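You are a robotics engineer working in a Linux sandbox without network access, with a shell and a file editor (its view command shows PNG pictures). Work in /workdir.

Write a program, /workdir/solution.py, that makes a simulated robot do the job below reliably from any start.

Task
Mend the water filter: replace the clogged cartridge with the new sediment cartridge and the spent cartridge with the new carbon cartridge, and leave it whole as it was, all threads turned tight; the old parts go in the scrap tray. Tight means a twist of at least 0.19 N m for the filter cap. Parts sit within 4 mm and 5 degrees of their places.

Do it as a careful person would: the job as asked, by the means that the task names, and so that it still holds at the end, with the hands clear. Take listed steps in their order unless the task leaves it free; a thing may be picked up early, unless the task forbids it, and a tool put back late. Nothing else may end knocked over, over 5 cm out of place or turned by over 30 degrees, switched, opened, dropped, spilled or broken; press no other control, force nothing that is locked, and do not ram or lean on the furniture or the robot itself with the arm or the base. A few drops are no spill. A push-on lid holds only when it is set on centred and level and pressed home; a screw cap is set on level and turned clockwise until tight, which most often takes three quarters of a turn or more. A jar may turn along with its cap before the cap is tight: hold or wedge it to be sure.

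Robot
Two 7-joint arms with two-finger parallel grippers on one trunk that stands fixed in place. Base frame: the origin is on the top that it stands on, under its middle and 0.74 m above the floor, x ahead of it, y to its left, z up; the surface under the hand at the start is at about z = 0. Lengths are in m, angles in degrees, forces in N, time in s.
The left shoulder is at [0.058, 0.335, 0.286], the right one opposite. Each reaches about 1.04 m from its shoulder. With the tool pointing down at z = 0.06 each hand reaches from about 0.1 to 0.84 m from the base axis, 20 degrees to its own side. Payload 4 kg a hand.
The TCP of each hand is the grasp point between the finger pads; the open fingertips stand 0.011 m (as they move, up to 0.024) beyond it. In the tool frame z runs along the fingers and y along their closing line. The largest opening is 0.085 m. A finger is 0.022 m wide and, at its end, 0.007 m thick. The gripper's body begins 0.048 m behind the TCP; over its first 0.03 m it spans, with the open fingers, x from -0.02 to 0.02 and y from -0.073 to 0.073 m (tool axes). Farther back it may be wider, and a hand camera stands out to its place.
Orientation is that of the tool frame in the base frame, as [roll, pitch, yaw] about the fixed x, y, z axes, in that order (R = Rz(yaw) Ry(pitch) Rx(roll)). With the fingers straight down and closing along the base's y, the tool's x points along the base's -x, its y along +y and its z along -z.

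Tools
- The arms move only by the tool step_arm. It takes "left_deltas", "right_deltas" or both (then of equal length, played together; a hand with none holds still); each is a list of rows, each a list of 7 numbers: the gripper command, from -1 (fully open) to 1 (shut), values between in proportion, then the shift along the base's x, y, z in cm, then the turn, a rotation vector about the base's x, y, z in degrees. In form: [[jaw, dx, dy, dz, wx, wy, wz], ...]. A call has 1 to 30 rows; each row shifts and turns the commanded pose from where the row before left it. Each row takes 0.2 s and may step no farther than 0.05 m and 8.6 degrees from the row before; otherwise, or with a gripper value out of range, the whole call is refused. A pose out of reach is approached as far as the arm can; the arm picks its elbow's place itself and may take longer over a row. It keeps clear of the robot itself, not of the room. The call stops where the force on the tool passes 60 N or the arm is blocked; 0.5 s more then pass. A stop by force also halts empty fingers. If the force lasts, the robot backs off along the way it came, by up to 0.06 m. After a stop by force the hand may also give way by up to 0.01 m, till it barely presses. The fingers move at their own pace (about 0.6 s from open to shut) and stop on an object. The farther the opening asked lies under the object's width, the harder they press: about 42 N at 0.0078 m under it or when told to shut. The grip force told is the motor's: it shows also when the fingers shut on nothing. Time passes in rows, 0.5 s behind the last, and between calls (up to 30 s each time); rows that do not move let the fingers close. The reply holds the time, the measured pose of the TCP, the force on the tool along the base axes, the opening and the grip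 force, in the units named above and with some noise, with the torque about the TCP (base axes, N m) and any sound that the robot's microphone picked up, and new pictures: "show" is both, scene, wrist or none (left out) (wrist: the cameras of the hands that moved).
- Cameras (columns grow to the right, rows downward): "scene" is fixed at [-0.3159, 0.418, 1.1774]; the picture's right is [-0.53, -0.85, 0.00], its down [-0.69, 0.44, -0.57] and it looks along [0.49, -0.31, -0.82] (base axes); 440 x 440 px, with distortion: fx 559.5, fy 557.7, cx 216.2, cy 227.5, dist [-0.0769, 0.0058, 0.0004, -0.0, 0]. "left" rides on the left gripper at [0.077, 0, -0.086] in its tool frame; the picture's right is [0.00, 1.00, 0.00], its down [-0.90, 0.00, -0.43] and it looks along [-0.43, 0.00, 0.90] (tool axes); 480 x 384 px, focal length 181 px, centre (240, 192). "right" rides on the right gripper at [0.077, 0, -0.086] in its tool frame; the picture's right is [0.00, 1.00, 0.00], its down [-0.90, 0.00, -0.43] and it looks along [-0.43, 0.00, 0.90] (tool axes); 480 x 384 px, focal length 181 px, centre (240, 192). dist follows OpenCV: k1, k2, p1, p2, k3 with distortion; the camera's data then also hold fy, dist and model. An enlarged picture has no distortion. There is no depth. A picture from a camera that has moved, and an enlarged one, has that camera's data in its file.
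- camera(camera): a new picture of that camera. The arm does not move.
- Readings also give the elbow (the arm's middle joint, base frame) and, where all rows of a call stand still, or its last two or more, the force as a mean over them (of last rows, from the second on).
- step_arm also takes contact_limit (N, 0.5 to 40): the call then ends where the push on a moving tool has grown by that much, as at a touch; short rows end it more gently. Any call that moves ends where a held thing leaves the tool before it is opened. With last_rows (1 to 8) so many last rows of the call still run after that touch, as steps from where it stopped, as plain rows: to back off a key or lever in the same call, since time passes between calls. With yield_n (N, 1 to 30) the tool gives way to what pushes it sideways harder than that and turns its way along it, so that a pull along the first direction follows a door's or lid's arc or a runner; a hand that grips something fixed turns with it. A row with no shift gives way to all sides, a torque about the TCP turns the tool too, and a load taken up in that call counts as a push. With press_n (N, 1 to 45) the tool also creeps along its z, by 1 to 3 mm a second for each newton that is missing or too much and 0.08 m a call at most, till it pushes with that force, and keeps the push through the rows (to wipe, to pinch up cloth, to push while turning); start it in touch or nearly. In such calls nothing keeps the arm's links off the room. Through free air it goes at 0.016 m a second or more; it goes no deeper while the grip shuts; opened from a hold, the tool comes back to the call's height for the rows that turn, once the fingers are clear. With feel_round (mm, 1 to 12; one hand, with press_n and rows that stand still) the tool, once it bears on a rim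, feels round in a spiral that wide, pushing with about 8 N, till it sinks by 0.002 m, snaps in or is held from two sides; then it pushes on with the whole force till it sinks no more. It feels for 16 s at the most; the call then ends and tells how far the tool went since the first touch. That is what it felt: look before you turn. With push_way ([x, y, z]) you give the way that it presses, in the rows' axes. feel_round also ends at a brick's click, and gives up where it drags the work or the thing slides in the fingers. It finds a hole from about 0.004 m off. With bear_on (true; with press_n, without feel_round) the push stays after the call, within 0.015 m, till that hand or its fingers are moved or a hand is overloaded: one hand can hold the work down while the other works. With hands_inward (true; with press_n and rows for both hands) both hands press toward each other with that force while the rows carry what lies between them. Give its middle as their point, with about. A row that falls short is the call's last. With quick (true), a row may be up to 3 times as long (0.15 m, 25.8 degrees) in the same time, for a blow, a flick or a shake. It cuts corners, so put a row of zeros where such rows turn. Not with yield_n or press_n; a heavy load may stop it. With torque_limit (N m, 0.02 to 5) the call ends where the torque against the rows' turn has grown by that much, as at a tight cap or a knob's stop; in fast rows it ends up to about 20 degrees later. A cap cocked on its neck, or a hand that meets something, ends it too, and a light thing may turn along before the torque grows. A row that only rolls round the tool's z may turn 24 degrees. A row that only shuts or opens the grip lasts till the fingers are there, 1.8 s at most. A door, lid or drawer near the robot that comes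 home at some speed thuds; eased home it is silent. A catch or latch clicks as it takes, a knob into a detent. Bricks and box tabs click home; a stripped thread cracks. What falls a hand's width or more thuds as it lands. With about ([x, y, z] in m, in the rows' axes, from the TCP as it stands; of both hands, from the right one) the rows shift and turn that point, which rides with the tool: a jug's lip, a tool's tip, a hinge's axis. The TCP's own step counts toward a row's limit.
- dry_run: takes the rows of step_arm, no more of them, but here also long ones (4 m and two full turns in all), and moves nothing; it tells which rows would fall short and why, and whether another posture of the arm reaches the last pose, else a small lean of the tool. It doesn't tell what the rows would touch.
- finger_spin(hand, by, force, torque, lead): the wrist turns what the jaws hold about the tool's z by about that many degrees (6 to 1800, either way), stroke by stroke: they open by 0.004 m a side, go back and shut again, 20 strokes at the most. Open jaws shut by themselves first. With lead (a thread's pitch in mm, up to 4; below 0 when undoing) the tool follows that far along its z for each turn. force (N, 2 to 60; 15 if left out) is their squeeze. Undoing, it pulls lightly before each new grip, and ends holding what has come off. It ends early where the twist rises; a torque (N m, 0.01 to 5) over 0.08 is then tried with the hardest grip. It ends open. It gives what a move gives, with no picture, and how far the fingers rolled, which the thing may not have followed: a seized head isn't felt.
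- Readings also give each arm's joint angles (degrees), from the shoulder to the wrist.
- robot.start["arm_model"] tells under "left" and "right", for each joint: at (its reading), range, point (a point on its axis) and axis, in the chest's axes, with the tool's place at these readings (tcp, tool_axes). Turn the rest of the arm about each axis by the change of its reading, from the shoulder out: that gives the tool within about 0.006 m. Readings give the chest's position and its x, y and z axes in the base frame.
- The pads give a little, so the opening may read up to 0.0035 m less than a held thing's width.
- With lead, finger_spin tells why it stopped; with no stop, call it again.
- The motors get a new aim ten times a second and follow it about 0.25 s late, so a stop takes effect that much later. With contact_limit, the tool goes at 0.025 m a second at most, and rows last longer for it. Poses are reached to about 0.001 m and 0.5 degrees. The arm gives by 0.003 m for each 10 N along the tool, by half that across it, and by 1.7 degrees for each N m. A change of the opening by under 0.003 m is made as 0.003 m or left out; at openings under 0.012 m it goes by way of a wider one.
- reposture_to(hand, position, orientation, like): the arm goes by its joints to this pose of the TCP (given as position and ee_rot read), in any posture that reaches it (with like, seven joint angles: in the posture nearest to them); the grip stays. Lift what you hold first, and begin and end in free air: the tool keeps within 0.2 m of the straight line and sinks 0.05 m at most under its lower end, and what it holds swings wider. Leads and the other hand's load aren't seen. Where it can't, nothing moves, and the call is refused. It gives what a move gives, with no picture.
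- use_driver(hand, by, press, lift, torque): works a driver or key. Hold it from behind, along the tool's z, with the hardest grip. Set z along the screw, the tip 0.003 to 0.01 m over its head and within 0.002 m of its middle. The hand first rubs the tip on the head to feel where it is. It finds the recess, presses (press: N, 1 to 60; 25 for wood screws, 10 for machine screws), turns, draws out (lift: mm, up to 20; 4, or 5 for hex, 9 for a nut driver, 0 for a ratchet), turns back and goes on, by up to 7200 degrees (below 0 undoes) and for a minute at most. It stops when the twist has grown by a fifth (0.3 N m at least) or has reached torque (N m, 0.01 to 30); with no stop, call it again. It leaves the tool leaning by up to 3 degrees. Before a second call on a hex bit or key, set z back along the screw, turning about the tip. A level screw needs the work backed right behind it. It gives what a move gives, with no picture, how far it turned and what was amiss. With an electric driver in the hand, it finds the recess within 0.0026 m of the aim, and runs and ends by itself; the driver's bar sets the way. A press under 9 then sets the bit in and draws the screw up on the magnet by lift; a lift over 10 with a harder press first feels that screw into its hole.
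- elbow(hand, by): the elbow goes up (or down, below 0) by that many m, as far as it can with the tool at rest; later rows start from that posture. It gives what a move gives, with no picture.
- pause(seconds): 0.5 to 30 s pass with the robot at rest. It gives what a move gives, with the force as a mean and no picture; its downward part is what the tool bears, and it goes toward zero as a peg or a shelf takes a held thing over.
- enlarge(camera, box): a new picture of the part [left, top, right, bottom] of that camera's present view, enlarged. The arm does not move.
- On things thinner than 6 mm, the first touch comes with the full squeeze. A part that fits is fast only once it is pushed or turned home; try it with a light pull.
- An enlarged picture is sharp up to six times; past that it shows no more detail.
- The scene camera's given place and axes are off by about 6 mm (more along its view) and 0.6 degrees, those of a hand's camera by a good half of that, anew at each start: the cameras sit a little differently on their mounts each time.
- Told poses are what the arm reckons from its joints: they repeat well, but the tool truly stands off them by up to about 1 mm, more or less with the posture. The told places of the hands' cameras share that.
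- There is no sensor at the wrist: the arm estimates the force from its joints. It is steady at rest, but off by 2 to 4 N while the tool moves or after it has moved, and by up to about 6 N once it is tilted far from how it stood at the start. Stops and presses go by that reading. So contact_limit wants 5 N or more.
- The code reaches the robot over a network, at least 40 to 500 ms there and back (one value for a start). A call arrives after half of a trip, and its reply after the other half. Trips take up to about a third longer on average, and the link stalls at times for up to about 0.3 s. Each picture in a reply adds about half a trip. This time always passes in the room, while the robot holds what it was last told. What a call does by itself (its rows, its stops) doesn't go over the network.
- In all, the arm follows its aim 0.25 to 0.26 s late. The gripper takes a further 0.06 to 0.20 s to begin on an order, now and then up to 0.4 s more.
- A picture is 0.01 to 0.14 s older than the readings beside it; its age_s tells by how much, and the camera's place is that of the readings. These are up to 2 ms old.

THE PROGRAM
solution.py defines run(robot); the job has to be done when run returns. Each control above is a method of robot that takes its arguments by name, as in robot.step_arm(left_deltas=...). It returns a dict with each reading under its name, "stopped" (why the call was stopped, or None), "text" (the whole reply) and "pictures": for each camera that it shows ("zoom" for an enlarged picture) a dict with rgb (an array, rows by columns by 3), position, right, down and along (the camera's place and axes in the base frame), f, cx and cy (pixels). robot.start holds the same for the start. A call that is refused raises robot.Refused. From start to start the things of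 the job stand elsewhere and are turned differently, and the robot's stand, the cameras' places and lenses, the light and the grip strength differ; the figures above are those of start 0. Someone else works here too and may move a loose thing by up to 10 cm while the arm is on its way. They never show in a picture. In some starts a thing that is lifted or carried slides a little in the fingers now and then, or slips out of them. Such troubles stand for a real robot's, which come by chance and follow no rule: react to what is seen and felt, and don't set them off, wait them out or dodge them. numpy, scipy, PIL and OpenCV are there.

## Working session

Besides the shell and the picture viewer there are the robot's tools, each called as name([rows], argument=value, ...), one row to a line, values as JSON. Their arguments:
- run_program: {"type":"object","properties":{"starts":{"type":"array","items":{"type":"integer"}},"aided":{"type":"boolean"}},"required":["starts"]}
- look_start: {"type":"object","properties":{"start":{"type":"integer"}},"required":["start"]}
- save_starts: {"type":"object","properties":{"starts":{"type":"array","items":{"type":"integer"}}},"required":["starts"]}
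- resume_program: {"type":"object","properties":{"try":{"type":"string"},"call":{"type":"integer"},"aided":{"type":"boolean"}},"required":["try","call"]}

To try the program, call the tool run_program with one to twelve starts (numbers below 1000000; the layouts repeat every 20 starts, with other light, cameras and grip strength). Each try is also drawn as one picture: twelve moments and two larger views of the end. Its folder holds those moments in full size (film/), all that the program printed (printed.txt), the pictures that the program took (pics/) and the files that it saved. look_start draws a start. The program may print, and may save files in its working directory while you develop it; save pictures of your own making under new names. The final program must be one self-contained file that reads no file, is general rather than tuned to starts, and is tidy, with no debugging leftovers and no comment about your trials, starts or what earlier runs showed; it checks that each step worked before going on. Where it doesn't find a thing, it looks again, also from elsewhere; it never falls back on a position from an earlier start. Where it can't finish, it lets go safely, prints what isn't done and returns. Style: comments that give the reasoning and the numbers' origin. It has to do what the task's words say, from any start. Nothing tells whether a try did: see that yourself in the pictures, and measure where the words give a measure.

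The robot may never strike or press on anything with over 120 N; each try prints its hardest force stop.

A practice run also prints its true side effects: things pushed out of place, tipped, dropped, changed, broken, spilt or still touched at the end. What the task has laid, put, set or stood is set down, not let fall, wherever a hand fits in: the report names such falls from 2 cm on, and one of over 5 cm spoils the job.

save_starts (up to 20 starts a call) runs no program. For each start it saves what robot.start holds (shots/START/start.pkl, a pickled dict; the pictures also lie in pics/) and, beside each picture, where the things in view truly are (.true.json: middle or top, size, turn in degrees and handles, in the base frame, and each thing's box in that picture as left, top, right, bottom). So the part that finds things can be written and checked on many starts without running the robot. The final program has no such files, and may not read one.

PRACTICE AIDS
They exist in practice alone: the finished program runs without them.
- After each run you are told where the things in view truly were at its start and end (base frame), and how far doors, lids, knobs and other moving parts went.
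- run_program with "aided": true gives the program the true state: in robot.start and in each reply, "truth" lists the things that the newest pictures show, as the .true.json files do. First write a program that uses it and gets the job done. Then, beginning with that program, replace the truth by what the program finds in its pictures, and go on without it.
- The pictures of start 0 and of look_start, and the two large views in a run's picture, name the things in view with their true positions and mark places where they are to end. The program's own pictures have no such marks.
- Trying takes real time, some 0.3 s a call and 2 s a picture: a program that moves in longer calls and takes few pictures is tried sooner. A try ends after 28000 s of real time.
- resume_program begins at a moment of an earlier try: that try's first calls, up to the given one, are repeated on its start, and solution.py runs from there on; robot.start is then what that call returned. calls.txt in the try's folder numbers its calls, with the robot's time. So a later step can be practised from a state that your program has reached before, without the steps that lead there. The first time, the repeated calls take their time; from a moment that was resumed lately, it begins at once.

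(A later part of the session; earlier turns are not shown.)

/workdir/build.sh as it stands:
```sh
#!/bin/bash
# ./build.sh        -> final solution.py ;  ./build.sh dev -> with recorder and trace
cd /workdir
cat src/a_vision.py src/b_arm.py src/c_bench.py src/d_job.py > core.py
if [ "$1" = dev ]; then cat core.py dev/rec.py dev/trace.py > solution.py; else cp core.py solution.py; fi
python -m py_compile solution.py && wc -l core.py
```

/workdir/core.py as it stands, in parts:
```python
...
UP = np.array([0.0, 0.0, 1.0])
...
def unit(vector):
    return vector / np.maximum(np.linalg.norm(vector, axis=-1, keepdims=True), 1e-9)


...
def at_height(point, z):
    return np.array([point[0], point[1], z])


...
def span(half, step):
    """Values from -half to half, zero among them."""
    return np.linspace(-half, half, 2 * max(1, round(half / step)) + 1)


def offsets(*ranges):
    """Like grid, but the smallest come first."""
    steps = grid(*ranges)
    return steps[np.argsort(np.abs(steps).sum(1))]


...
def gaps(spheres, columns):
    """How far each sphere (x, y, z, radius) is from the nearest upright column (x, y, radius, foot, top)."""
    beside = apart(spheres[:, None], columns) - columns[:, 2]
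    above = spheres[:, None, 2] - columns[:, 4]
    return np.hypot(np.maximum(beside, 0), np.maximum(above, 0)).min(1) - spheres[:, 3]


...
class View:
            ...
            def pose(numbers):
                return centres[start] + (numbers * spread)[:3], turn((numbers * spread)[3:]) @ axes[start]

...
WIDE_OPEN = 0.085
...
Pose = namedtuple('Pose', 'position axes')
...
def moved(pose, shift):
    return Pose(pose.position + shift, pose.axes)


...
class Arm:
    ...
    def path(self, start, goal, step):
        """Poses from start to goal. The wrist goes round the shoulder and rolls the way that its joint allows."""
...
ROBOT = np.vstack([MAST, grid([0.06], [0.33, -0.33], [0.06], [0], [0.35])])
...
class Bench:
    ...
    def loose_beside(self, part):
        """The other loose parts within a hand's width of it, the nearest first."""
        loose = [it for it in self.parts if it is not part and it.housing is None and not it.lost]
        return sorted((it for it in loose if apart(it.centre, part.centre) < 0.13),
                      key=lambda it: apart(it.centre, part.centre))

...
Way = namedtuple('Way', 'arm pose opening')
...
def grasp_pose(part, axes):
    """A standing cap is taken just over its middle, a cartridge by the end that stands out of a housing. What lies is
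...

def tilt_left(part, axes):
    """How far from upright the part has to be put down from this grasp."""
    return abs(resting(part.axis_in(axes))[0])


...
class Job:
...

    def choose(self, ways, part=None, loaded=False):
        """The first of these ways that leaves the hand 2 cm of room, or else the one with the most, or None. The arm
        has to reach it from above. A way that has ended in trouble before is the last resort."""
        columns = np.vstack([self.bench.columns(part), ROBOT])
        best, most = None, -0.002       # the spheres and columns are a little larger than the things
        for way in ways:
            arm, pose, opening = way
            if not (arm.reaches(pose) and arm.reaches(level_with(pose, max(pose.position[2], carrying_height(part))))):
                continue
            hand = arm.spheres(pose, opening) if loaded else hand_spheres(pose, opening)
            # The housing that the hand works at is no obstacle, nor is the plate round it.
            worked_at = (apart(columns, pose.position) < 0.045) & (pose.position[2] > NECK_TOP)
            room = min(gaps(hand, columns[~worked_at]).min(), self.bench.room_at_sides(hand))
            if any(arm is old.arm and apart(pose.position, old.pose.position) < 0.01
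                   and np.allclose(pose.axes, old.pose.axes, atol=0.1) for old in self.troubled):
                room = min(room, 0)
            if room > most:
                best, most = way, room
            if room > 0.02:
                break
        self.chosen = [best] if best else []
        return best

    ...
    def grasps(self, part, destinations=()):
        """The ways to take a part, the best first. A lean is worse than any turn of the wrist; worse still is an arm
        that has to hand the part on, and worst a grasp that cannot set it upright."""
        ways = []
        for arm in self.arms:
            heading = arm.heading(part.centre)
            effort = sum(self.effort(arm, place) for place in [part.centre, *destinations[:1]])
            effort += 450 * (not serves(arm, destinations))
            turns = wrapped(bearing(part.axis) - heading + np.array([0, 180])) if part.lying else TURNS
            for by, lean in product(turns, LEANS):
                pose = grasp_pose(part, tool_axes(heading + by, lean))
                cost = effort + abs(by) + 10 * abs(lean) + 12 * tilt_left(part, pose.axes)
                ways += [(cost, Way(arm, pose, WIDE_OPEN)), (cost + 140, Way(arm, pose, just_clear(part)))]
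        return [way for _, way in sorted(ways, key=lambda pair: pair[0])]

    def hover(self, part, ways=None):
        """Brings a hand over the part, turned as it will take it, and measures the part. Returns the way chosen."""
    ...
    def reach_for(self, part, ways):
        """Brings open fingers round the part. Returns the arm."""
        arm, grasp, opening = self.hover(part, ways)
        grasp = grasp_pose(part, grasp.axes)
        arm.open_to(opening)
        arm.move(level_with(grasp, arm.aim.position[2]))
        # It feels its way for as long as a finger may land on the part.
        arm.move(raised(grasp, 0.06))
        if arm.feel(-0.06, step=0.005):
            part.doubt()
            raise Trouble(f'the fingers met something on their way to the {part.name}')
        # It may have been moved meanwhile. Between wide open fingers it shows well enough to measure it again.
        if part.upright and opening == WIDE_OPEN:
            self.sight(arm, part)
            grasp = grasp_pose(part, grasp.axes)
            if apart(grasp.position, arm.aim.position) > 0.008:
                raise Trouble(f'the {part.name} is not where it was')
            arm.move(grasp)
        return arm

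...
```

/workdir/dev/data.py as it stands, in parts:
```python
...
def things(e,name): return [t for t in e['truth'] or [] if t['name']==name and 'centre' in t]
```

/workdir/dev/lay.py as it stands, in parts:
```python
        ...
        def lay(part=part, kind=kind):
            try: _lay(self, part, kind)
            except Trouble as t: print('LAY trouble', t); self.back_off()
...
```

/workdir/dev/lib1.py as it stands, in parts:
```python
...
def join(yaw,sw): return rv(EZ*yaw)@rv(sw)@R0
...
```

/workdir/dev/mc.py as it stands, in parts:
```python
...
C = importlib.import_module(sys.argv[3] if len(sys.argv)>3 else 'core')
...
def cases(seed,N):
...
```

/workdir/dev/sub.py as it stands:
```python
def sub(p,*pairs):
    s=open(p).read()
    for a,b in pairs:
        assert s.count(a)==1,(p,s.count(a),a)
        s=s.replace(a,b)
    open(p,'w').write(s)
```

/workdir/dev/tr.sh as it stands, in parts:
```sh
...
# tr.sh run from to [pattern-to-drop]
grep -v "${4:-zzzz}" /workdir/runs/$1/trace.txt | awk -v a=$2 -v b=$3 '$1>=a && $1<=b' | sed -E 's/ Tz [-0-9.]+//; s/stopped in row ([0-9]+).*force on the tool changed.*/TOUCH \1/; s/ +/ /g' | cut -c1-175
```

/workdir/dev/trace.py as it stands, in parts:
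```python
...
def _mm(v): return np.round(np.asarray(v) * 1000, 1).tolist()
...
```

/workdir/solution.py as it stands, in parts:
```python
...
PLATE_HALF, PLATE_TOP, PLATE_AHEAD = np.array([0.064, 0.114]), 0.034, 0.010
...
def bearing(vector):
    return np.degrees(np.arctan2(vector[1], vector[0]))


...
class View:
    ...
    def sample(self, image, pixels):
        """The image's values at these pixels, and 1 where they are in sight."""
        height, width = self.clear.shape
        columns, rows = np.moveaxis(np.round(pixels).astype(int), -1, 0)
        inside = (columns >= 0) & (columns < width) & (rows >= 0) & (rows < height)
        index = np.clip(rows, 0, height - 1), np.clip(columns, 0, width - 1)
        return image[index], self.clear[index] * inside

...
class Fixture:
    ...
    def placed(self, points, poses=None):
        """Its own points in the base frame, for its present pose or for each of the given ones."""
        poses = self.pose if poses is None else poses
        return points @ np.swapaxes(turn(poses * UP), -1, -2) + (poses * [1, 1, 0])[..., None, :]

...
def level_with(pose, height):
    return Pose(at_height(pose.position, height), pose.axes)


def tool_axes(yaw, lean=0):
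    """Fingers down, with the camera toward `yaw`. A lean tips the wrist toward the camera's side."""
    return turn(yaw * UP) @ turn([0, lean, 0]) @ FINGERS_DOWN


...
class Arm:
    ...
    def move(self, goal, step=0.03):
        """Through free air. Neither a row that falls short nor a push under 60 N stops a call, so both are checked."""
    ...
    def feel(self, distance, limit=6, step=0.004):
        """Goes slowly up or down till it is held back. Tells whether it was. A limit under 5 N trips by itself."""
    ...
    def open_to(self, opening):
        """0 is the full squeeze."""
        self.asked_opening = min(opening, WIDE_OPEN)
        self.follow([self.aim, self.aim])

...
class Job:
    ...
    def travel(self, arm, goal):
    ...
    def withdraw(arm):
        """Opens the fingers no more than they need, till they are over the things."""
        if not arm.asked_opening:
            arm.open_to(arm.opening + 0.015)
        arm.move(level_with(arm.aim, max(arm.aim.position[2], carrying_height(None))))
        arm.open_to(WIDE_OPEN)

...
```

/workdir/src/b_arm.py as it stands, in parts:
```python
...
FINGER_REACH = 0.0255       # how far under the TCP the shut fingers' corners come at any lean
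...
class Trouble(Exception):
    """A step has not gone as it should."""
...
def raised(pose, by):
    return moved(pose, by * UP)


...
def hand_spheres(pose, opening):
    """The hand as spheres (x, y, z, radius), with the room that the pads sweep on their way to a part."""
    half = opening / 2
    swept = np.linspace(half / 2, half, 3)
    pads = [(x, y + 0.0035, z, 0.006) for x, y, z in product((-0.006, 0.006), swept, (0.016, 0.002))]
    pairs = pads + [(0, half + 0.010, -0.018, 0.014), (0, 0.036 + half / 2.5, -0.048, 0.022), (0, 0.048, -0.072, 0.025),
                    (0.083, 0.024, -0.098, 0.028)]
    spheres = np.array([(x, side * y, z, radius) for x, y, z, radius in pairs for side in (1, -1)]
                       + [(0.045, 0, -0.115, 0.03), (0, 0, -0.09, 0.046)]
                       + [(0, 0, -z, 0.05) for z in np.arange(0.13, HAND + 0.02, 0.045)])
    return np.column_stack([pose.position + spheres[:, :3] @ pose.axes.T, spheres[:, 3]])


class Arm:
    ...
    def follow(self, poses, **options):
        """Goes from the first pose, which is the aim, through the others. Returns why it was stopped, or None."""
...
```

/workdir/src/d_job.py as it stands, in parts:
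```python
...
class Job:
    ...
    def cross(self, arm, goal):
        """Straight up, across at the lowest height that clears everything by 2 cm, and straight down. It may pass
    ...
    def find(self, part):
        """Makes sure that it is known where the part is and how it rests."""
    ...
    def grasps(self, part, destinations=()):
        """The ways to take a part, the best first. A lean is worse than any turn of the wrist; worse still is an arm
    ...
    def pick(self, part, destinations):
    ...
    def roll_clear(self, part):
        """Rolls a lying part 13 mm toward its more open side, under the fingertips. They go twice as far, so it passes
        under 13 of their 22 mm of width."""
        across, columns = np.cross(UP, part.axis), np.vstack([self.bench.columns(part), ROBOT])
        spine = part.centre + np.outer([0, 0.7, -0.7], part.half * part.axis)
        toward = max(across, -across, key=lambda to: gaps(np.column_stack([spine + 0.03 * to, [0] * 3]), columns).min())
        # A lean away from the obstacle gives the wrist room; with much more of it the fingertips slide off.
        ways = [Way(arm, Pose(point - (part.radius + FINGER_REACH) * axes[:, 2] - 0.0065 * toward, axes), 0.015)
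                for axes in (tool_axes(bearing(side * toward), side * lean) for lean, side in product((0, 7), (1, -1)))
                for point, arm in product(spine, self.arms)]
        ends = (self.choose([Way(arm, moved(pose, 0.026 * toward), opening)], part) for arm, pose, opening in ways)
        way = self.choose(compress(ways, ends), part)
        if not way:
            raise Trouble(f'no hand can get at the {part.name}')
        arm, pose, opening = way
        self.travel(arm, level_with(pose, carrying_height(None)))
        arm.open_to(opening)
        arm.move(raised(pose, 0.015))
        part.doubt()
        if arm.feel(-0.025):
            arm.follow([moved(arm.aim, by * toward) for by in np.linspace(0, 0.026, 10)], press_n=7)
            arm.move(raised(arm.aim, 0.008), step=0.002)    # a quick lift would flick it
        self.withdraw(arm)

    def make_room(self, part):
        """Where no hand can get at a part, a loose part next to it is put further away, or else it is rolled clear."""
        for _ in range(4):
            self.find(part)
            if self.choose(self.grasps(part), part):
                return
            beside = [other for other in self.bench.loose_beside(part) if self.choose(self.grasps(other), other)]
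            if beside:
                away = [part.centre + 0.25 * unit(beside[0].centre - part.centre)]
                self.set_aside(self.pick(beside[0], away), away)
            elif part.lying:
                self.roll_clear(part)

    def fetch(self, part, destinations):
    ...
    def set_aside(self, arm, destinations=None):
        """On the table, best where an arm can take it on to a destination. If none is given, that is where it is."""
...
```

```bash
cd /workdir && cp core.py dev/core_030.py && python - <<'E'
import sys; sys.path.insert(0,'dev')
from sub import sub
sub('src/d_job.py',
('''def tilt_left(part, axes):''','''def cramped(way, part):
    """For a narrow place: like this grasp of a lying part, but anywhere along it, with only 4 mm on each side, and
    6 mm higher, where the fingertips still come 9 mm under its axis."""
    points = at_height(part.centre, way.pose.position[2] + 0.006) + np.outer(span(part.half - 0.018, 0.022), part.axis)
    return [Way(way.arm, Pose(point, way.pose.axes), 2 * part.radius + 0.008) for point in points]


def tilt_left(part, axes):'''),
('''    def choose(self, ways, part=None, loaded=False):
        """The first of these ways that leaves the hand 2 cm of room, or else the one with the most, or None. The arm
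        has to reach it from above. A way that has ended in trouble before is the last resort."""
        columns = np.vstack([self.bench.columns(part), ROBOT])
        best, most = None, -0.002       # the spheres and columns are a little larger than the things
''','''    def choose(self, ways, part=None, loaded=False, least=-0.002):
        """The first of these ways that leaves the hand 2 cm of room, or else the one with the most, or None. The least
        room is under zero since the spheres and columns are a little larger than the things. The arm has to reach
        the way from above. One that has ended in trouble before is the last resort."""
        columns = np.vstack([self.bench.columns(part), ROBOT])
        best, most = None, least
'''),
('''        return [way for _, way in sorted(ways, key=lambda pair: pair[0])]
''','''        ways = [way for _, way in sorted(ways, key=lambda pair: pair[0])]
        if part.lying and not self.choose(ways, part, least=0.003):
            upright = [way for way in ways if way.opening == WIDE_OPEN and way.pose.axes[2, 2] < -0.95]
            ways += [other for way in upright for other in cramped(way, part)]
        return ways
'''),
('''        arm, grasp, opening = self.hover(part, ways)
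        grasp = grasp_pose(part, grasp.axes)
''','''        expected = copy(part)
        arm, (position, axes), opening = self.hover(part, ways)
        grasp = moved(grasp_pose(part, axes), position - grasp_pose(expected, axes).position)
'''))
E
./build.sh && awk 'length>120{print FILENAME":"FNR": "length}' src/*.py; cat dev/lay.py; cat dev/rolls.sh; (python dev/mc.py 1 300 & python dev/mc.py 2 300; wait)
```

```text
1660 core.py

# ---- development only: lays a new cartridge against something, then sees whether it is taken and stood up again
import random as _random
def _lay(job, part, kind):
    b = job.bench; cands = []; G = 0.06
    def sides(fix, half, ahead, gap, ns=([1, 0], [-1, 0], [0, 1], [0, -1])):
        for n in ns:
            n = np.array([*n, 0.]); t = np.cross(UP, n)
            for s in (0, 0.02, -0.02):
                p = n * (np.abs(n[:2]) @ half + gap) + s * t + [ahead, 0, 0]
                cands.append((fix.placed(p[None])[0], turn(fix.pose * UP) @ -n))
    if kind == 'plate': sides(b.filter, PLATE_HALF, PLATE_AHEAD, G, ([-1, 0], [0, -1], [0, 1]))
    if kind == 'tray': sides(b.tray, TRAY_HALF, 0, G)
    if kind == 'intray':
        sides(b.tray, TRAY_HALF, 0, -G - .005); b.tray.lost = True; cols0 = np.vstack([b.columns(part), ROBOT]); b.tray.lost = False; cands = [(p + TRAY_FLOOR * UP, -n) for p, n in cands[::3]]
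    if kind == 'leaflet': sides(b.leaflet, LEAFLET_HALF, 0, G, ([-1, 0],))
    _random.shuffle(cands)
    cols = cols0 if kind == 'intray' else np.vstack([b.columns(part), ROBOT])
    def free(p, n): return gaps(np.array([[*(p + s * np.cross(UP, n)), part.radius] for s in (-.07, 0, .07)]), cols).min() > 0.012
    cands = [c for c in cands if free(*c) and (kind == 'intray' or b.table[0, 1] + .1 < c[0][1] and c[0][0] < b.table[1, 0] - .1)]
    if not cands: print('LAY: no place', kind); return
    arm = job.fetch(part, [cands[0][0]])
    for place, inward in cands:
        along = np.cross(UP, inward); ways = []
        for a in (along, -along):
            axes = tool_axes(bearing(a), 35); centre = place - 0.065 * a - part.radius * np.cos(.61) * a + part.half * np.sin(.61) * a + (part.half * np.cos(.61) + part.radius * np.sin(.61)) * UP
            ways.append(Way(arm, Pose(centre - axes @ arm.grip[0], axes), WIDE_OPEN))
        way = job.choose(ways, part, True)
        if way: break
    else: print('LAY: no way', kind); job.set_aside(arm); return
    job.travel(arm, level_with(way.pose, .32)); arm.move(raised(way.pose, .025)); arm.feel(-.035)
    arm.held = None; part.lost = True; part.measured = False; arm.open_to(.06); arm.open_to(.06); job.withdraw(arm); job.find(part)
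    for _ in range(5):
        if not part.lying: print('LAY: stands'); break
        toward = np.cross(UP, part.axis); toward = toward * np.sign(toward @ inward)
        top = part.centre + (part.radius + FINGER_REACH) * UP - 0.0065 * toward
        way = job.choose((Way(a, Pose(top, tool_axes(bearing(to))), .015) for a, to in product(job.arms, (toward, -toward))), part)
        if not way: print('LAY: no roll'); break
        arm, pose, opening = way; before = part.centre; gap = G - part.radius - (part.centre - place) @ inward
        if gap < 0.003: break
        job.travel(arm, level_with(pose, .24)); arm.open_to(opening); arm.move(raised(pose, .015)); part.doubt()
        if arm.feel(-0.025): arm.follow([Pose(arm.aim.position + min(0.0029, gap / 4.5) * row * toward, pose.axes) for row in range(10)], press_n=7); arm.move(raised(arm.aim, .008), step=.002)
        job.withdraw(arm); job.find(part)
        print(' rolled', _mm((part.centre - before) @ toward), end='')
    print(' LAY', kind, 'gap', _mm(G - part.radius - (part.centre - place) @ inward), 'way', bool(job.choose(job.grasps(part), part)))
_steps = Job.steps
def _test_steps(self):
    _random.seed(int(abs(sum(self.robot.start['left_position'])) * 1e5))
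    s = _steps(self)[:5]; b = self.bench
    kinds = _random.sample(['plate', 'tray', 'intray'], 2)
    for part, kind in zip(b.new, kinds):
        def stand(part=part):
            arm = self.fetch(part, [b.housing(0)]); self.set_aside(arm); print('STOOD', part.name)
        def lay(part=part, kind=kind):
            try: _lay(self, part, kind)
            except Trouble as t: print('LAY trouble', t); self.back_off()
        s += [('lay ' + kind, lay), ('stand', stand)]
    return s + [('away', self.clear_away)]
Job.steps = _test_steps
for r in "$@"; do echo $r; awk '/===== stand/{on=1} /===== lay/{on=0; if (n) print "|"} on && /roll_clear/{r=1} on && r && /op 0.01[45]/ && /force on the tool/ {split($0,a,"[][]"); rot=a[4]} on && r && /-> examine/ {split($0,a,"[][]"); printf "%s | rot %s\n", a[2], rot; r=0; n++}' /workdir/runs/$r/trace.txt | head -22 | tr -d ',' | awk '{printf "%.0f,%.0f(%.0f,%.0f) ", $1,$2,$7,$8}'; echo; done
Counter({(True, 'grasp'): 136, (False, 'grasp'): 135, (False, 'beside'): 11, (False, 'roll'): 9, (False, 'none'): 5, (True, 'none'): 2, (True, 'beside'): 2})
Counter({(True, 'grasp'): 136, (False, 'grasp'): 128, (False, 'roll'): 14, (True, 'beside'): 8, (True, 'roll'): 5, (False, 'none'): 5, (False, 'beside'): 3, (True, 'none'): 1})
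```

```bash
cd /workdir && python - <<'E'
import sys; sys.path.insert(0,'dev')
from sub import sub
sub('src/d_job.py',("""            upright = [way for way in ways if way.opening == WIDE_OPEN and way.pose.axes[2, 2] < -0.95]
            ways += [other for way in upright for other in cramped(way, part)]""","""            steep = [way for way in ways if way.opening == WIDE_OPEN and way.pose.axes[2, 2] < -0.95]
            ways += [other for way in steep for other in cramped(way, part)]"""))
s=open('dev/lay.py').read()
s=s.replace("    _random.shuffle(cands)\n","""    if kind == 'lane': cands = [(b.filter.placed(np.array([[x, -0.152, 0]]))[0], np.array([0, 1., 0])) for x in (0, .02, -.02, .04)]
    if kind == 'tap': cands = [(b.filter.placed(np.array([[0.115, y, 0]]))[0], np.array([1., 0, 0])) for y in (.03, -.03, .045, -.045)]
    if kind == 'back': cands = [(b.filter.placed(np.array([[-0.082, y, 0]]))[0], np.array([1., 0, 0])) for y in (0, .03, -.03)]
    _random.shuffle(cands)
""")
s=s.replace(".min() > 0.012",".min() > 0.0")
s=s.replace("    for _ in range(5):\n        if not part.lying","    for _ in range(0):\n        if not part.lying")
s=s.replace("kinds = _random.sample(['plate', 'tray', 'intray'], 2)","kinds = _random.sample(['lane', _random.choice(['tap', 'tap', 'back'])], 2)")
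s=s.replace("print(' LAY', kind, 'gap', _mm(G - part.radius - (part.centre - place) @ inward), 'way', bool(job.choose(job.grasps(part), part)))","w = job.choose(job.grasps(part), part); print(' LAY', kind, _mm(part.centre - at_height(b.filter.pose, 0)), round(bearing(part.axis)), 'way', w and round(w.opening, 3))")
open('dev/lay2.py','w').write(s)
E
./build.sh dev && cat dev/lay2.py >> solution.py && python -m py_compile solution.py
```

```text
1660 core.py
```

run_program(starts=[0,5,6,7,8,13,17,19], aided=true)

```text
start 0: the program ran to its end; ended at 683 s after 364 calls; force stops 0; side effects: none; picture: runs/032_start0/film.png
truly, at the start (base frame, m): sediment cartridge middle [0.251, 0.265, 0.063], turned 91.0 degrees; carbon cartridge middle [0.332, 0.221, 0.063], turned 120.0 degrees; filter cap middle [0.255, 0.058, 0.146], turned -90.0 degrees; filter cap middle [0.255, -0.058, 0.146], turned -90.0 degrees; clogged cartridge middle [0.255, 0.058, 0.101], turned -90.0 degrees; spent cartridge middle [0.255, -0.058, 0.101], turned -90.0 degrees; scrap tray top [0.245, -0.29, 0.004], turned -90.0 degrees; leaflet middle [0.545, 0.035, 0.133], turned -85.0 degrees; water filter middle [0.283, 0.009, 0.068], turned -90.0 degrees; scrap tray middle [0.245, -0.29, 0.018], turned -90.0 degrees
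truly, at the end (base frame, m): sediment cartridge middle [0.439, -0.279, 0.063], turned 117.0 degrees; carbon cartridge middle [0.54, 0.34, 0.063], turned 64.0 degrees; filter cap middle [0.255, 0.058, 0.146], turned -90.0 degrees; filter cap middle [0.255, -0.058, 0.146], turned -90.0 degrees; clogged cartridge middle [0.255, 0.058, 0.101], turned -90.0 degrees; spent cartridge middle [0.255, -0.058, 0.101], turned -90.0 degrees; scrap tray top [0.245, -0.29, 0.004], turned -90.0 degrees
 LAY back [-78.4, -9.9, 19.5] 93 way None
STOOD sediment cartridge
 LAY lane [-1.2, -145.1, 19.5] -1 way None
 452.8 #241 Trying to stand: no hand can get at the carbon cartridge.
 508.8 #270 Trying to stand: the fingers met something on their way to the carbon cartridge.
 536.2 #285 Trying to stand: the fingers met something on their way to the carbon cartridge.
STOOD carbon cartridge
The filter is mended.
end  682.6 #364

start 5: the program ran to its end; ended at 363 s after 196 calls; force stops 0; side effects: none; picture: runs/032_start5/film.png
truly, at the start (base frame, m): sediment cartridge middle [0.393, 0.311, 0.063], turned 78.0 degrees; carbon cartridge middle [0.218, 0.269, 0.063], turned 137.0 degrees; filter cap middle [0.255, 0.058, 0.146], turned -90.0 degrees; filter cap middle [0.255, -0.058, 0.146], turned -90.0 degrees; clogged cartridge middle [0.255, 0.058, 0.101], turned -90.0 degrees; spent cartridge middle [0.255, -0.058, 0.101], turned -90.0 degrees; scrap tray top [0.245, -0.29, 0.004], turned -90.0 degrees; leaflet middle [0.534, -0.041, 0.133], turned -99.0 degrees; water filter middle [0.283, 0.009, 0.068], turned -90.0 degrees; scrap tray middle [0.245, -0.29, 0.018], turned -90.0 degrees
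truly, at the end (base frame, m): sediment cartridge middle [0.46, 0.32, 0.063], turned 79.0 degrees; carbon cartridge middle [0.581, 0.26, 0.063], turned 95.0 degrees; filter cap middle [0.255, 0.058, 0.146], turned -90.0 degrees; filter cap middle [0.255, -0.058, 0.146], turned -90.0 degrees; clogged cartridge middle [0.255, 0.058, 0.101], turned -90.0 degrees; spent cartridge middle [0.255, -0.058, 0.101], turned -90.0 degrees; scrap tray top [0.245, -0.29, 0.004], turned -90.0 degrees
LAY: no place tap
STOOD sediment cartridge
 LAY lane [37.1, -149.1, 19.5] -1 way 0.047
STOOD carbon cartridge
The filter is mended.
end  362.6 #196

start 6: the program ran to its end; ended at 392 s after 227 calls; force stops 0; side effects: none; picture: runs/032_start6/film.png
truly, at the start (base frame, m): sediment cartridge middle [0.193, 0.145, 0.063], turned -26.0 degrees; carbon cartridge middle [0.348, 0.16, 0.063], turned 59.0 degrees; filter cap middle [0.305, 0.008, 0.146], turned -90.0 degrees; filter cap middle [0.305, -0.108, 0.146], turned -90.0 degrees; clogged cartridge middle [0.305, 0.008, 0.101], turned -90.0 degrees; spent cartridge middle [0.305, -0.108, 0.101], turned -90.0 degrees; scrap tray top [0.295, -0.34, 0.004], turned -90.0 degrees; scrap tray middle [0.295, -0.34, 0.018], turned -90.0 degrees; leaflet middle [0.582, -0.045, 0.133], turned -96.0 degrees; water filter middle [0.333, -0.041, 0.068], turned -90.0 degrees
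truly, at the end (base frame, m): sediment cartridge middle [0.216, -0.124, 0.02], turned 180.0 degrees; carbon cartridge middle [0.348, 0.16, 0.063], turned 59.0 degrees; filter cap middle [0.305, 0.008, 0.146], turned -90.0 degrees; filter cap middle [0.305, -0.108, 0.146], turned -90.0 degrees; clogged cartridge middle [0.305, 0.008, 0.101], turned -90.0 degrees; spent cartridge middle [0.305, -0.108, 0.101], turned -90.0 degrees; scrap tray top [0.295, -0.34, 0.004], turned -90.0 degrees
 LAY back [-74.2, -74.4, 19.5] 90 way None
 202.4 #102 Trying to stand: the fingers met something on their way to the sediment cartridge.
 238.7 #119 Trying to stand: the fingers met something on their way to the sediment cartridge.
 265.5 #134 Trying to stand: the fingers met something on their way to the sediment cartridge.
 282.0 #147 Trying to stand: the fingers met something on their way to the sediment cartridge.
 297.9 #159 Trying to stand: the fingers met something on their way to the sediment cartridge.
 314.8 #172 Trying to stand: the fingers met something on their way to the sediment cartridge.
 330.8 #184 Trying to stand: the fingers met something on their way to the sediment cartridge.
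 347.8 #197 Trying to stand: the fingers met something on their way to the sediment cartridge.
 364.6 #210 Trying to stand: the fingers met something on their way to the sediment cartridge.
 381.4 #223 Trying to stand: the fingers met something on their way to the sediment cartridge.
Not done: stand, lay lane, stand, away.
end  391.7 #227

start 7: the program ran to its end; ended at 496 s after 287 calls; force stops 0; side effects: none; picture: runs/032_start7/film.png
truly, at the start (base frame, m): sediment cartridge middle [0.355, 0.278, 0.063], turned 58.0 degrees; carbon cartridge middle [0.282, 0.237, 0.063], turned -127.0 degrees; filter cap middle [0.355, 0.108, 0.146], turned -90.0 degrees; filter cap middle [0.355, -0.008, 0.146], turned -90.0 degrees; clogged cartridge middle [0.355, 0.108, 0.101], turned -90.0 degrees; spent cartridge middle [0.355, -0.008, 0.101], turned -90.0 degrees; scrap tray top [0.345, -0.24, 0.004], turned -90.0 degrees; water filter middle [0.383, 0.059, 0.068], turned -90.0 degrees; leaflet middle [0.619, 0.077, 0.133], turned -98.0 degrees; scrap tray middle [0.345, -0.24, 0.018], turned -90.0 degrees
truly, at the end (base frame, m): 
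 LAY back [-83.7, 50.0, 19.5] 90 way None
STOOD sediment cartridge
 LAY lane [-0.7, -143.1, 19.5] -2 way None
 333.1 #196 Trying to stand: the fingers met something on their way to the carbon cartridge.
 351.1 #208 Trying to stand: the fingers met something on their way to the carbon cartridge.
STOOD carbon cartridge
The filter is mended.
end  496.2 #287

start 8: the program ran to its end; ended at 469 s after 268 calls; force stops 0; side effects: none; picture: runs/032_start8/film.png
truly, at the start (base frame, m): sediment cartridge middle [0.235, 0.088, 0.063], turned 22.0 degrees; carbon cartridge middle [0.191, 0.275, 0.063], turned -90.0 degrees; filter cap middle [0.355, 0.058, 0.146], turned -90.0 degrees; filter cap middle [0.355, -0.058, 0.146], turned -90.0 degrees; clogged cartridge middle [0.355, 0.058, 0.101], turned -90.0 degrees; spent cartridge middle [0.355, -0.058, 0.101], turned -90.0 degrees; scrap tray top [0.345, -0.29, 0.004], turned -90.0 degrees; scrap tray middle [0.345, -0.29, 0.018], turned -90.0 degrees; water filter middle [0.383, 0.009, 0.068], turned -90.0 degrees; leaflet middle [0.625, 0.13, 0.133], turned -100.0 degrees
truly, at the end (base frame, m): sediment cartridge middle [0.181, -0.14, 0.063], turned 42.0 degrees; carbon cartridge middle [0.26, 0.26, 0.063], turned -86.0 degrees; filter cap middle [0.355, 0.058, 0.146], turned -90.0 degrees; filter cap middle [0.355, -0.058, 0.146], turned -90.0 degrees; clogged cartridge middle [0.355, 0.058, 0.101], turned -90.0 degrees; spent cartridge middle [0.355, -0.058, 0.101], turned -90.0 degrees; scrap tray top [0.345, -0.29, 0.004], turned -90.0 degrees
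 LAY lane [2.4, -143.4, 19.5] -2 way None
 232.8 #124 Trying to stand: no hand can get at the sediment cartridge.
 292.9 #161 Trying to stand: the sediment cartridge did not stay where it was put.
STOOD sediment cartridge
LAY: no place tap
STOOD carbon cartridge
The filter is mended.
end  469.0 #268

start 13: the program ran to its end; ended at 410 s after 197 calls; force stops 0; side effects: none; picture: runs/032_start13/film.png
truly, at the start (base frame, m): sediment cartridge middle [0.222, 0.069, 0.063], turned -132.0 degrees; carbon cartridge middle [0.393, 0.255, 0.063], turned 67.0 degrees; filter cap middle [0.355, 0.058, 0.146], turned -90.0 degrees; filter cap middle [0.355, -0.058, 0.146], turned -90.0 degrees; clogged cartridge middle [0.355, 0.058, 0.101], turned -90.0 degrees; spent cartridge middle [0.355, -0.058, 0.101], turned -90.0 degrees; scrap tray top [0.345, -0.29, 0.004], turned -90.0 degrees; leaflet middle [0.631, -0.083, 0.133], turned -82.0 degrees; water filter middle [0.383, 0.009, 0.068], turned -90.0 degrees; scrap tray middle [0.345, -0.29, 0.018], turned -90.0 degrees
truly, at the end (base frame, m): sediment cartridge middle [0.519, 0.22, 0.063], turned 157.0 degrees; carbon cartridge middle [0.34, 0.22, 0.063], turned 59.0 degrees; filter cap middle [0.355, 0.058, 0.146], turned -90.0 degrees; filter cap middle [0.355, -0.058, 0.146], turned -90.0 degrees; clogged cartridge middle [0.355, 0.058, 0.101], turned -90.0 degrees; spent cartridge middle [0.355, -0.058, 0.101], turned -90.0 degrees; scrap tray top [0.345, -0.29, 0.004], turned -90.0 degrees
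 LAY lane [35.2, -163.5, 19.5] 0 way None
 198.3 #90 Trying to stand: the fingers met something on their way to the sediment cartridge.
STOOD sediment cartridge
LAY: no place tap
STOOD carbon cartridge
The filter is mended.
end  410.0 #197

start 17: the program ran to its end; ended at 298 s after 170 calls; force stops 0; side effects: none; picture: runs/032_start17/film.png
truly, at the start (base frame, m): sediment cartridge middle [0.183, 0.26, 0.063], turned 72.0 degrees; carbon cartridge middle [0.147, 0.102, 0.063], turned 160.0 degrees; filter cap middle [0.305, 0.108, 0.146], turned -90.0 degrees; filter cap middle [0.305, -0.008, 0.146], turned -90.0 degrees; clogged cartridge middle [0.305, 0.108, 0.101], turned -90.0 degrees; spent cartridge middle [0.305, -0.008, 0.101], turned -90.0 degrees; scrap tray top [0.295, -0.24, 0.004], turned -90.0 degrees; leaflet middle [0.612, 0.023, 0.133], turned -91.0 degrees; water filter middle [0.333, 0.059, 0.068], turned -90.0 degrees; scrap tray middle [0.295, -0.24, 0.018], turned -90.0 degrees
truly, at the end (base frame, m): 
LAY: no place tap
STOOD sediment cartridge
 152.8 #87 heard thud
LAY trouble the carbon cartridge slipped out of the fingers
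STOOD carbon cartridge
The filter is mended.
end  297.8 #170

start 19: the program ran to its end; ended at 312 s after 179 calls; force stops 0; side effects: none; picture: runs/032_start19/film.png
truly, at the start (base frame, m): sediment cartridge middle [0.321, 0.14, 0.063], turned -114.0 degrees; carbon cartridge middle [0.178, 0.143, 0.063], turned 37.0 degrees; filter cap middle [0.355, -0.042, 0.146], turned -90.0 degrees; filter cap middle [0.355, -0.158, 0.146], turned -90.0 degrees; clogged cartridge middle [0.355, -0.042, 0.101], turned -90.0 degrees; spent cartridge middle [0.355, -0.158, 0.101], turned -90.0 degrees; scrap tray top [0.345, -0.39, 0.004], turned -90.0 degrees; water filter middle [0.383, -0.091, 0.068], turned -90.0 degrees; scrap tray middle [0.345, -0.39, 0.018], turned -90.0 degrees; leaflet middle [0.654, -0.061, 0.133], turned -91.0 degrees
truly, at the end (base frame, m): 
 LAY lane [-23.6, -160.6, 19.5] 0 way None
STOOD sediment cartridge
LAY: no place tap
STOOD carbon cartridge
The filter is mended.
end  312.3 #179
```

```bash
cd /workdir && for r in 032_start6 032_start7 032_start0 032_start13; do echo $r; grep -B6 "TROUBLE the fingers met" runs/$r/trace.txt | grep -E "force on the tool|-> sight" | sed -E 's/ Tz [-0-9.]+//; s/stopped in row ([0-9]+).*/TOUCH \1/; s/ +/ /g; s/\[[-0-9, ]+\] TOUCH/TOUCH/' | cut -c1-150 | head -12; done
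```

```text
032_start6
 194.7 #98 -> sight left sediment cartridge [215.9, -123.8, 19.5] z 19.4 err [-0.1, 0.2, -0.5] tilt 90
 202.4 #102 step_arm l [0.215, -0.1702, 0.0434] [-179.9, -14.8, -89.9] F [-1.9, -3.3, -1.3] op 0.0472 TOUCH 12
 231.5 #115 -> sight left sediment cartridge [216.1, -123.9, 19.5] z 19.5 err [0.1, 0.1, -0.5] tilt 90
 238.7 #119 step_arm l [0.2157, -0.1674, 0.05] [-179.7, -15.2, -89.5] F [-1.8, -0.1, -1.4] op 0.0472 TOUCH 11
 258.0 #130 -> sight right sediment cartridge [216.1, -123.7, 19.5] z 19.3 err [0.1, 0.3, -0.5] tilt 90
 265.5 #134 step_arm r [0.2153, -0.1703, 0.0418] [179.7, 15.4, 89.6] F [-3.4, -1.8, 0.7] op 0.0472 TOUCH 12
 274.8 #143 -> sight right sediment cartridge [216.2, -123.9, 19.5] z 19.2 err [0.2, 0.1, -0.5] tilt 90
 282.0 #147 step_arm r [0.2154, -0.1697, 0.0444] [179.9, 15.1, 89.7] F [-4.5, -0.3, 1.3] op 0.0468 TOUCH 12
 291.5 #156 -> sight right sediment cartridge [216.1, -123.8, 19.5] z 19.2 err [0.1, 0.2, -0.5] tilt 90
 297.9 #159 step_arm r [0.2154, -0.1705, 0.0419] [179.7, 15.5, 89.6] F [-2.9, -2.1, 1.9] op 0.0472 TOUCH 12
 307.5 #168 -> sight right sediment cartridge [216.3, -123.9, 19.5] z 19.2 err [0.3, 0.1, -0.5] tilt 90
 314.8 #172 step_arm r [0.2154, -0.17, 0.0438] [180.0, 15.2, 89.8] F [-2.2, -0.7, 0.0] op 0.0472 TOUCH 12
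032_start7
 326.1 #193 -> sight left carbon cartridge [354.6, -98.7, 19.5] z 19.1 err [-0.4, 0.3, -0.5] tilt 90
 333.1 #196 step_arm l [0.3995, -0.0992, 0.0491] [-179.9, -0.1, -1.7] F [-1.0, 0.5, 1.5] op 0.0472 TOUCH 11
 344.4 #205 -> sight left carbon cartridge [354.5, -98.8, 19.5] z 19.2 err [-0.5, 0.2, -0.5] tilt 90
 351.1 #208 step_arm l [0.399, -0.0995, 0.0492] [180.0, 0.0, -1.3] F [-0.4, 0.8, 1.4] op 0.0472 TOUCH 11
032_start0
 501.1 #266 -> sight right carbon cartridge [252.5, -149.4, 19.5] z 19.5 err [0.5, 0.6, -0.5] tilt 90
 508.8 #270 step_arm r [0.2971, -0.1508, 0.0464] [-180.0, 0.2, -1.2] F [1.7, -4.9, 0.7] op 0.0473 TOUCH 11
 528.3 #281 -> sight left carbon cartridge [251.8, -150.0, 19.5] z 19.2 err [-0.2, -0.0, -0.5] tilt 90
 536.2 #285 step_arm l [0.2956, -0.1524, 0.034] [-180.0, 0.0, -1.5] F [-1.6, -4.5, 0.0] op 0.0469 TOUCH 12
032_start13
 189.0 #86 -> sight left sediment cartridge [387.3, -151.3, 19.5] z 19.4 err [-0.7, -1.3, -0.5] tilt 90
 198.3 #90 step_arm l [0.4315, -0.1521, 0.0477] [179.8, 15.1, 179.5] F [-0.5, -6.1, -0.4] op 0.0469 TOUCH 11
```

```bash
cd /workdir && cat > dev/prof.py <<'E'

# ---- development only: outer profile of a finger, felt against the plate's edge
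_steps = Job.steps
def _test_steps(self):
    s = _steps(self)[:3]; b = self.bench
    def probe():
        arm = self.arms[1]; rec = self.robot
        for op in (0.047, 0.085):
            out = []
            for d in (0.004, 0.008, 0.010, 0.012, 0.014, 0.017, 0.021, 0.026):
                rec.camera(camera='scene'); t = [t for t in rec.truth if t['name'] == 'filter cap']
                mid = np.mean([q['centre'] for q in t], 0) if len(t) == 2 else at_height(b.filter.pose, 0)
                edge = mid[1] - PLATE_HALF[1]
                pose = Pose(np.array([mid[0] + 0.04, edge - d - op / 2, 0.075]), tool_axes(0))
                if not out: self.travel(arm, level_with(pose, .24)); arm.open_to(op)
                arm.move(pose)
                hit = arm.feel(-0.048, step=0.003)
                out.append((round(d * 1000), hit, round(arm.pose.position[2] * 1000, 1), round(edge * 1000, 1)))
                arm.move(level_with(arm.aim, 0.075))
            print(op, arm.opening, out)
        self.withdraw(arm)
    def probe_x():
        arm = self.arms[1]; rec = self.robot; op = 0.047; out = []
        for d in (0.004, 0.008, 0.010, 0.012, 0.014, 0.017, 0.021, 0.026):
            mid = at_height(b.filter.pose, 0); edge = mid[0] + PLATE_AHEAD - PLATE_HALF[0]
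            pose = Pose(np.array([edge - d - op / 2, mid[1], 0.075]), tool_axes(90))
            if not out: self.travel(arm, level_with(pose, .24)); arm.open_to(op)
            arm.move(pose)
            hit = arm.feel(-0.048, step=0.003)
            out.append((round(d * 1000), hit, round(arm.pose.position[2] * 1000, 1), round(edge * 1000, 1)))
            arm.move(level_with(arm.aim, 0.075))
        print('x', out); self.withdraw(arm)
    return s + [('probe', probe), ('probe x', probe_x)]
Job.steps = _test_steps
E
./build.sh dev && cat dev/prof.py >> solution.py && python -m py_compile solution.py
```

```text
1660 core.py
```

run_program(starts=[7], aided=true)

```text
start 7: the program ran to its end; ended at 230 s after 134 calls; force stops 0; side effects: none; picture: runs/033_start7/film.png
truly, at the start (base frame, m): sediment cartridge middle [0.355, 0.278, 0.063], turned 58.0 degrees; carbon cartridge middle [0.282, 0.237, 0.063], turned -127.0 degrees; filter cap middle [0.355, 0.108, 0.146], turned -90.0 degrees; filter cap middle [0.355, -0.008, 0.146], turned -90.0 degrees; clogged cartridge middle [0.355, 0.108, 0.101], turned -90.0 degrees; spent cartridge middle [0.355, -0.008, 0.101], turned -90.0 degrees; scrap tray top [0.345, -0.24, 0.004], turned -90.0 degrees; water filter middle [0.383, 0.059, 0.068], turned -90.0 degrees; leaflet middle [0.619, 0.077, 0.133], turned -98.0 degrees; scrap tray middle [0.345, -0.24, 0.018], turned -90.0 degrees
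truly, at the end (base frame, m): sediment cartridge middle [0.355, 0.278, 0.063], turned 58.0 degrees; carbon cartridge middle [0.282, 0.237, 0.063], turned -127.0 degrees; filter cap middle [0.355, 0.108, 0.146], turned -90.0 degrees; filter cap middle [0.355, -0.008, 0.146], turned -90.0 degrees; clogged cartridge middle [0.355, 0.108, 0.101], turned -90.0 degrees; spent cartridge middle [0.355, -0.008, 0.101], turned -90.0 degrees; scrap tray top [0.345, -0.241, 0.004], turned -90.0 degrees; water filter middle [0.383, 0.059, 0.068], turned -90.0 degrees; scrap tray middle [0.345, -0.241, 0.018], turned -90.0 degrees; leaflet middle [0.619, 0.077, 0.133], turned -98.0 degrees
0.047 0.0472 [(4, True, np.float64(55.7), np.float64(-64.0)), (8, True, np.float64(53.7), np.float64(-64.0)), (10, True, np.float64(49.8), np.float64(-64.0)), (12, True, np.float64(49.6), np.float64(-64.0)), (14, True, np.float64(44.8), np.float64(-64.0)), (17, False, np.float64(27.5), np.float64(-64.0)), (21, True, np.float64(50.6), np.float64(-64.0)), (26, True, np.float64(56.3), np.float64(-64.0))]
0.085 0.0852 [(4, True, np.float64(44.9), np.float64(-64.0)), (8, True, np.float64(43.6), np.float64(-64.0)), (10, True, np.float64(38.9), np.float64(-64.0)), (12, True, np.float64(38.8), np.float64(-64.0)), (14, True, np.float64(35.1), np.float64(-64.0)), (17, False, np.float64(27.2), np.float64(-64.0)), (21, False, np.float64(27.2), np.float64(-64.0)), (26, False, np.float64(27.2), np.float64(-64.0))]
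x [(4, True, np.float64(55.7), np.float64(301.3)), (8, True, np.float64(50.1), np.float64(301.3)), (10, True, np.float64(49.5), np.float64(301.3)), (12, True, np.float64(49.0), np.float64(301.3)), (14, False, np.float64(27.0), np.float64(301.3)), (17, False, np.float64(26.8), np.float64(301.3)), (21, False, np.float64(27.1), np.float64(301.3)), (26, False, np.float64(27.2), np.float64(301.3))]
The filter is mended.
end  229.7 #134
```

```bash
cd /workdir && python - <<'E'
import sys; sys.path.insert(0,'dev')
from sub import sub
sub('src/b_arm.py',
('''    """The hand as spheres (x, y, z, radius), with the room that the pads sweep on their way to a part."""
    half = opening / 2
    swept = np.linspace(half / 2, half, 3)
''','''    """The hand as spheres (x, y, z, radius), with the room that the pads sweep on their way to a part. Over its last
    6 mm a finger is 7 mm thick, behind that 14."""
    half = opening / 2
    swept = np.linspace(half / 2, half, 3)
'''),
('''    pairs = pads + [(0, half + 0.010, -0.018, 0.014), (0, 0.036 + half / 2.5, -0.048, 0.022), (0, 0.048, -0.072, 0.025),
                    (0.083, 0.024, -0.098, 0.028)]
    spheres = np.array([(x, side * y, z, radius) for x, y, z, radius in pairs for side in (1, -1)]
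''','''    backs = [(x, half + 0.008, z, 0.006) for x, z in product((-0.006, 0.006), (0.010, -0.002))]
    body = [(0, half + 0.010, -0.018, 0.014), (0, 0.036 + half / 2.5, -0.048, 0.022), (0, 0.048, -0.072, 0.025),
            (0.083, 0.024, -0.098, 0.028)]
    spheres = np.array([(x, side * y, z, radius) for x, y, z, radius in pads + backs + body for side in (1, -1)]
'''))
sub('src/d_job.py',
('''    """For a narrow place: like this grasp of a lying part, but anywhere along it, with only 4 mm on each side, and
    6 mm higher, where the fingertips still come 9 mm under its axis."""
    points = at_height(part.centre, way.pose.position[2] + 0.006) + np.outer(span(part.half - 0.018, 0.022), part.axis)
    return [Way(way.arm, Pose(point, way.pose.axes), 2 * part.radius + 0.008) for point in points]
''','''    """For a narrow place: like this grasp of a lying part, but anywhere along it and 6 mm higher, where the fingertips
    still come 9 mm under its axis. They need next to no play, since it rolls aside from one that brushes it."""
    shifts = offsets(span(part.half - 0.018, 0.022), span(0.003, 0.003)) @ [part.axis, np.cross(UP, part.axis)]
    middle = level_with(Pose(part.centre, way.pose.axes), way.pose.position[2] + 0.006)
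    return [Way(way.arm, moved(middle, shift), 2 * part.radius + 0.005) for shift in shifts]
'''),
('''        """Rolls a lying part 13 mm toward its more open side, under the fingertips. They go twice as far, so it passes
        under 13 of their 22 mm of width."""
        across, columns = np.cross(UP, part.axis), np.vstack([self.bench.columns(part), ROBOT])
        spine = part.centre + np.outer([0, 0.7, -0.7], part.half * part.axis)
        toward = max(across, -across, key=lambda to: gaps(np.column_stack([spine + 0.03 * to, [0] * 3]), columns).min())
        # A lean away from the obstacle gives the wrist room; with much more of it the fingertips slide off.
        ways = [Way(arm, Pose(point - (part.radius + FINGER_REACH) * axes[:, 2] - 0.0065 * toward, axes), 0.015)
                for axes in (tool_axes(bearing(side * toward), side * lean) for lean, side in product((0, 7), (1, -1)))
                for point, arm in product(spine, self.arms)]
        ends = (self.choose([Way(arm, moved(pose, 0.026 * toward), opening)], part) for arm, pose, opening in ways)
        way = self.choose(compress(ways, ends), part)
        if not way:
            raise Trouble(f'no hand can get at the {part.name}')
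''','''        """Rolls a lying part to where it has more room, if it can. The fingertips on it go twice as far, and it passes
        under them by as much as it rolls: up to 13 of their 22 mm of width."""
        spine = part.centre + np.outer([0, 0.7, -0.7], part.half * part.axis)
        columns, spheres = np.vstack([self.bench.columns(part), ROBOT]), np.column_stack([spine, [0] * 3])
        shift = max(offsets(span(0.013, 0.004)) * np.cross(UP, part.axis),
                    key=lambda by: gaps(spheres + [*by, 0], columns).min())
        # A lean away from the obstacle gives the wrist room; with much more of it the fingertips slide off.
        ways = [Way(arm, Pose(point - (part.radius + FINGER_REACH) * axes[:, 2] - shift / 2, axes), 0.015)
                for axes in (tool_axes(bearing(side * shift), side * lean) for lean, side in product((0, 7), (1, -1)))
                for point, arm in product(spine, self.arms)]
        ends = (self.choose([Way(arm, moved(pose, 2 * shift), opening)], part) for arm, pose, opening in ways)
        way = shift.any() and self.choose(compress(ways, ends), part)
        if not way:
            return False
'''),
('''            arm.follow([moved(arm.aim, by * toward) for by in np.linspace(0, 0.026, 10)], press_n=7)
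            arm.move(raised(arm.aim, 0.008), step=0.002)    # a quick lift would flick it
        self.withdraw(arm)
''','''            arm.follow([moved(arm.aim, by * shift) for by in np.linspace(0, 2, 10)], press_n=7)
            arm.move(raised(arm.aim, 0.008), step=0.002)    # a quick lift would flick it
        self.withdraw(arm)
        return True
'''),
('''        """Where no hand can get at a part, a loose part next to it is put further away, or else it is rolled clear."""
        for _ in range(4):
            self.find(part)
            if self.choose(self.grasps(part), part):
                return
            beside = [other for other in self.bench.loose_beside(part) if self.choose(self.grasps(other), other)]
            if beside:
                away = [part.centre + 0.25 * unit(beside[0].centre - part.centre)]
                self.set_aside(self.pick(beside[0], away), away)
            elif part.lying:
                self.roll_clear(part)
''','''        """Where no hand has room to take a part, it is rolled clear, or else a loose one next to it is moved away."""
        for _ in range(4):
            self.find(part)
            if self.choose(self.grasps(part), part, least=0):
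                return
            if not (part.lying and self.roll_clear(part)):
                beside = [other for other in self.bench.loose_beside(part) if self.choose(self.grasps(other), other)]
                if not beside:
                    return
                away = [part.centre + 0.25 * unit(beside[0].centre - part.centre)]
                self.set_aside(self.pick(beside[0], away), away)
'''))
E
./build.sh && awk 'length>120{print FILENAME":"FNR": "length}' src/*.py
cat > dev/mc4.py <<'E'
import sys; sys.argv=sys.argv[:3]; sys.path.insert(0,'/workdir/dev')
from mc import *
import collections
def resolve(job,part):
    log=[]
    class A:  # arm stub
        pass
    def travel(arm,pose): 
        fr=sys._getframe(1); part.centre=part.centre+fr.f_locals['shift']; log.append('r'); raise Got
    job.travel=travel
    for k in range(4):
        if job.choose(job.grasps(part),part,least=0): return 'ok',log
        try: job.roll_clear(part)
        except Got: continue
        b=[o for o in job.bench.loose_beside(part) if job.choose(job.grasps(o),o)]
        if not b: break
        b[0].lost=True; log.append('b')
    if job.choose(job.grasps(part),part,least=0): return 'ok',log
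    return ('marginal' if job.choose(job.grasps(part),part) else 'none'),log
cnt=collections.Counter()
for n,i,job,part in cases(int(sys.argv[1]),int(sys.argv[2])):
    c=part.centre-C.at_height(job.bench.filter.pose,0); v,log=resolve(job,part); cnt[v,''.join(log)]+=1
    if v!='ok': print(v,''.join(log),n,i,np.round(c[:2],3),round(C.bearing(part.axis)))
print(sorted(cnt.items()))
E
(python dev/mc4.py 1 300 > /tmp/o1 & python dev/mc4.py 2 300 > /tmp/o2; wait); cat /tmp/o1 /tmp/o2
```

```text
1665 core.py
marginal  19 1 [0.137 0.033] 138
none  9 3 [-0.225  0.179] 3
none  9 1 [ 0.012 -0.15 ] 15
none  18 1 [ 0.009 -0.151] 164
none  12 1 [ 0.366 -0.058] 69
none  9 0 [0.359 0.088] 100
none  0 2 [-0.012  0.331] 147
none  10 1 [ 0.394 -0.163] 6
none r 19 1 [ 0.057 -0.146] 23
none  1 1 [0.322 0.145] 136
marginal r 13 1 [-0.003 -0.154] 166
none r 3 1 [-0.01  -0.163] 174
none  1 0 [ 0.104 -0.138] 100
none  16 1 [-0.147 -0.36 ] 67
[(('marginal', ''), 1), (('marginal', 'r'), 1), (('none', ''), 10), (('none', 'r'), 2), (('ok', ''), 265), (('ok', 'b'), 7), (('ok', 'br'), 2), (('ok', 'r'), 5), (('ok', 'rb'), 2), (('ok', 'rbrr'), 1), (('ok', 'rr'), 3), (('ok', 'rrr'), 1)]
marginal r 5 1 [ 0.019 -0.161] 9
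none  12 1 [-0.212 -0.448] 26
none  17 1 [-0.13  -0.435] 26
marginal r 11 0 [ 0.02  -0.154] 165
none  4 1 [-0.146 -0.394] 140
none  0 1 [ 0.019 -0.152] 18
none  4 0 [0.369 0.185] 149
none  9 2 [-0.171  0.257] 70
marginal r 8 1 [-0.023 -0.164] 5
none r 11 1 [-0.038 -0.166] 5
marginal r 19 1 [ 0.037 -0.143] 3
none  5 1 [ 0.027 -0.153] 164
[(('marginal', 'r'), 4), (('none', ''), 7), (('none', 'r'), 1), (('ok', ''), 261), (('ok', 'b'), 4), (('ok', 'br'), 1), (('ok', 'r'), 11), (('ok', 'rr'), 7), (('ok', 'rrr'), 3), (('ok', 'rrrr'), 1)]
```

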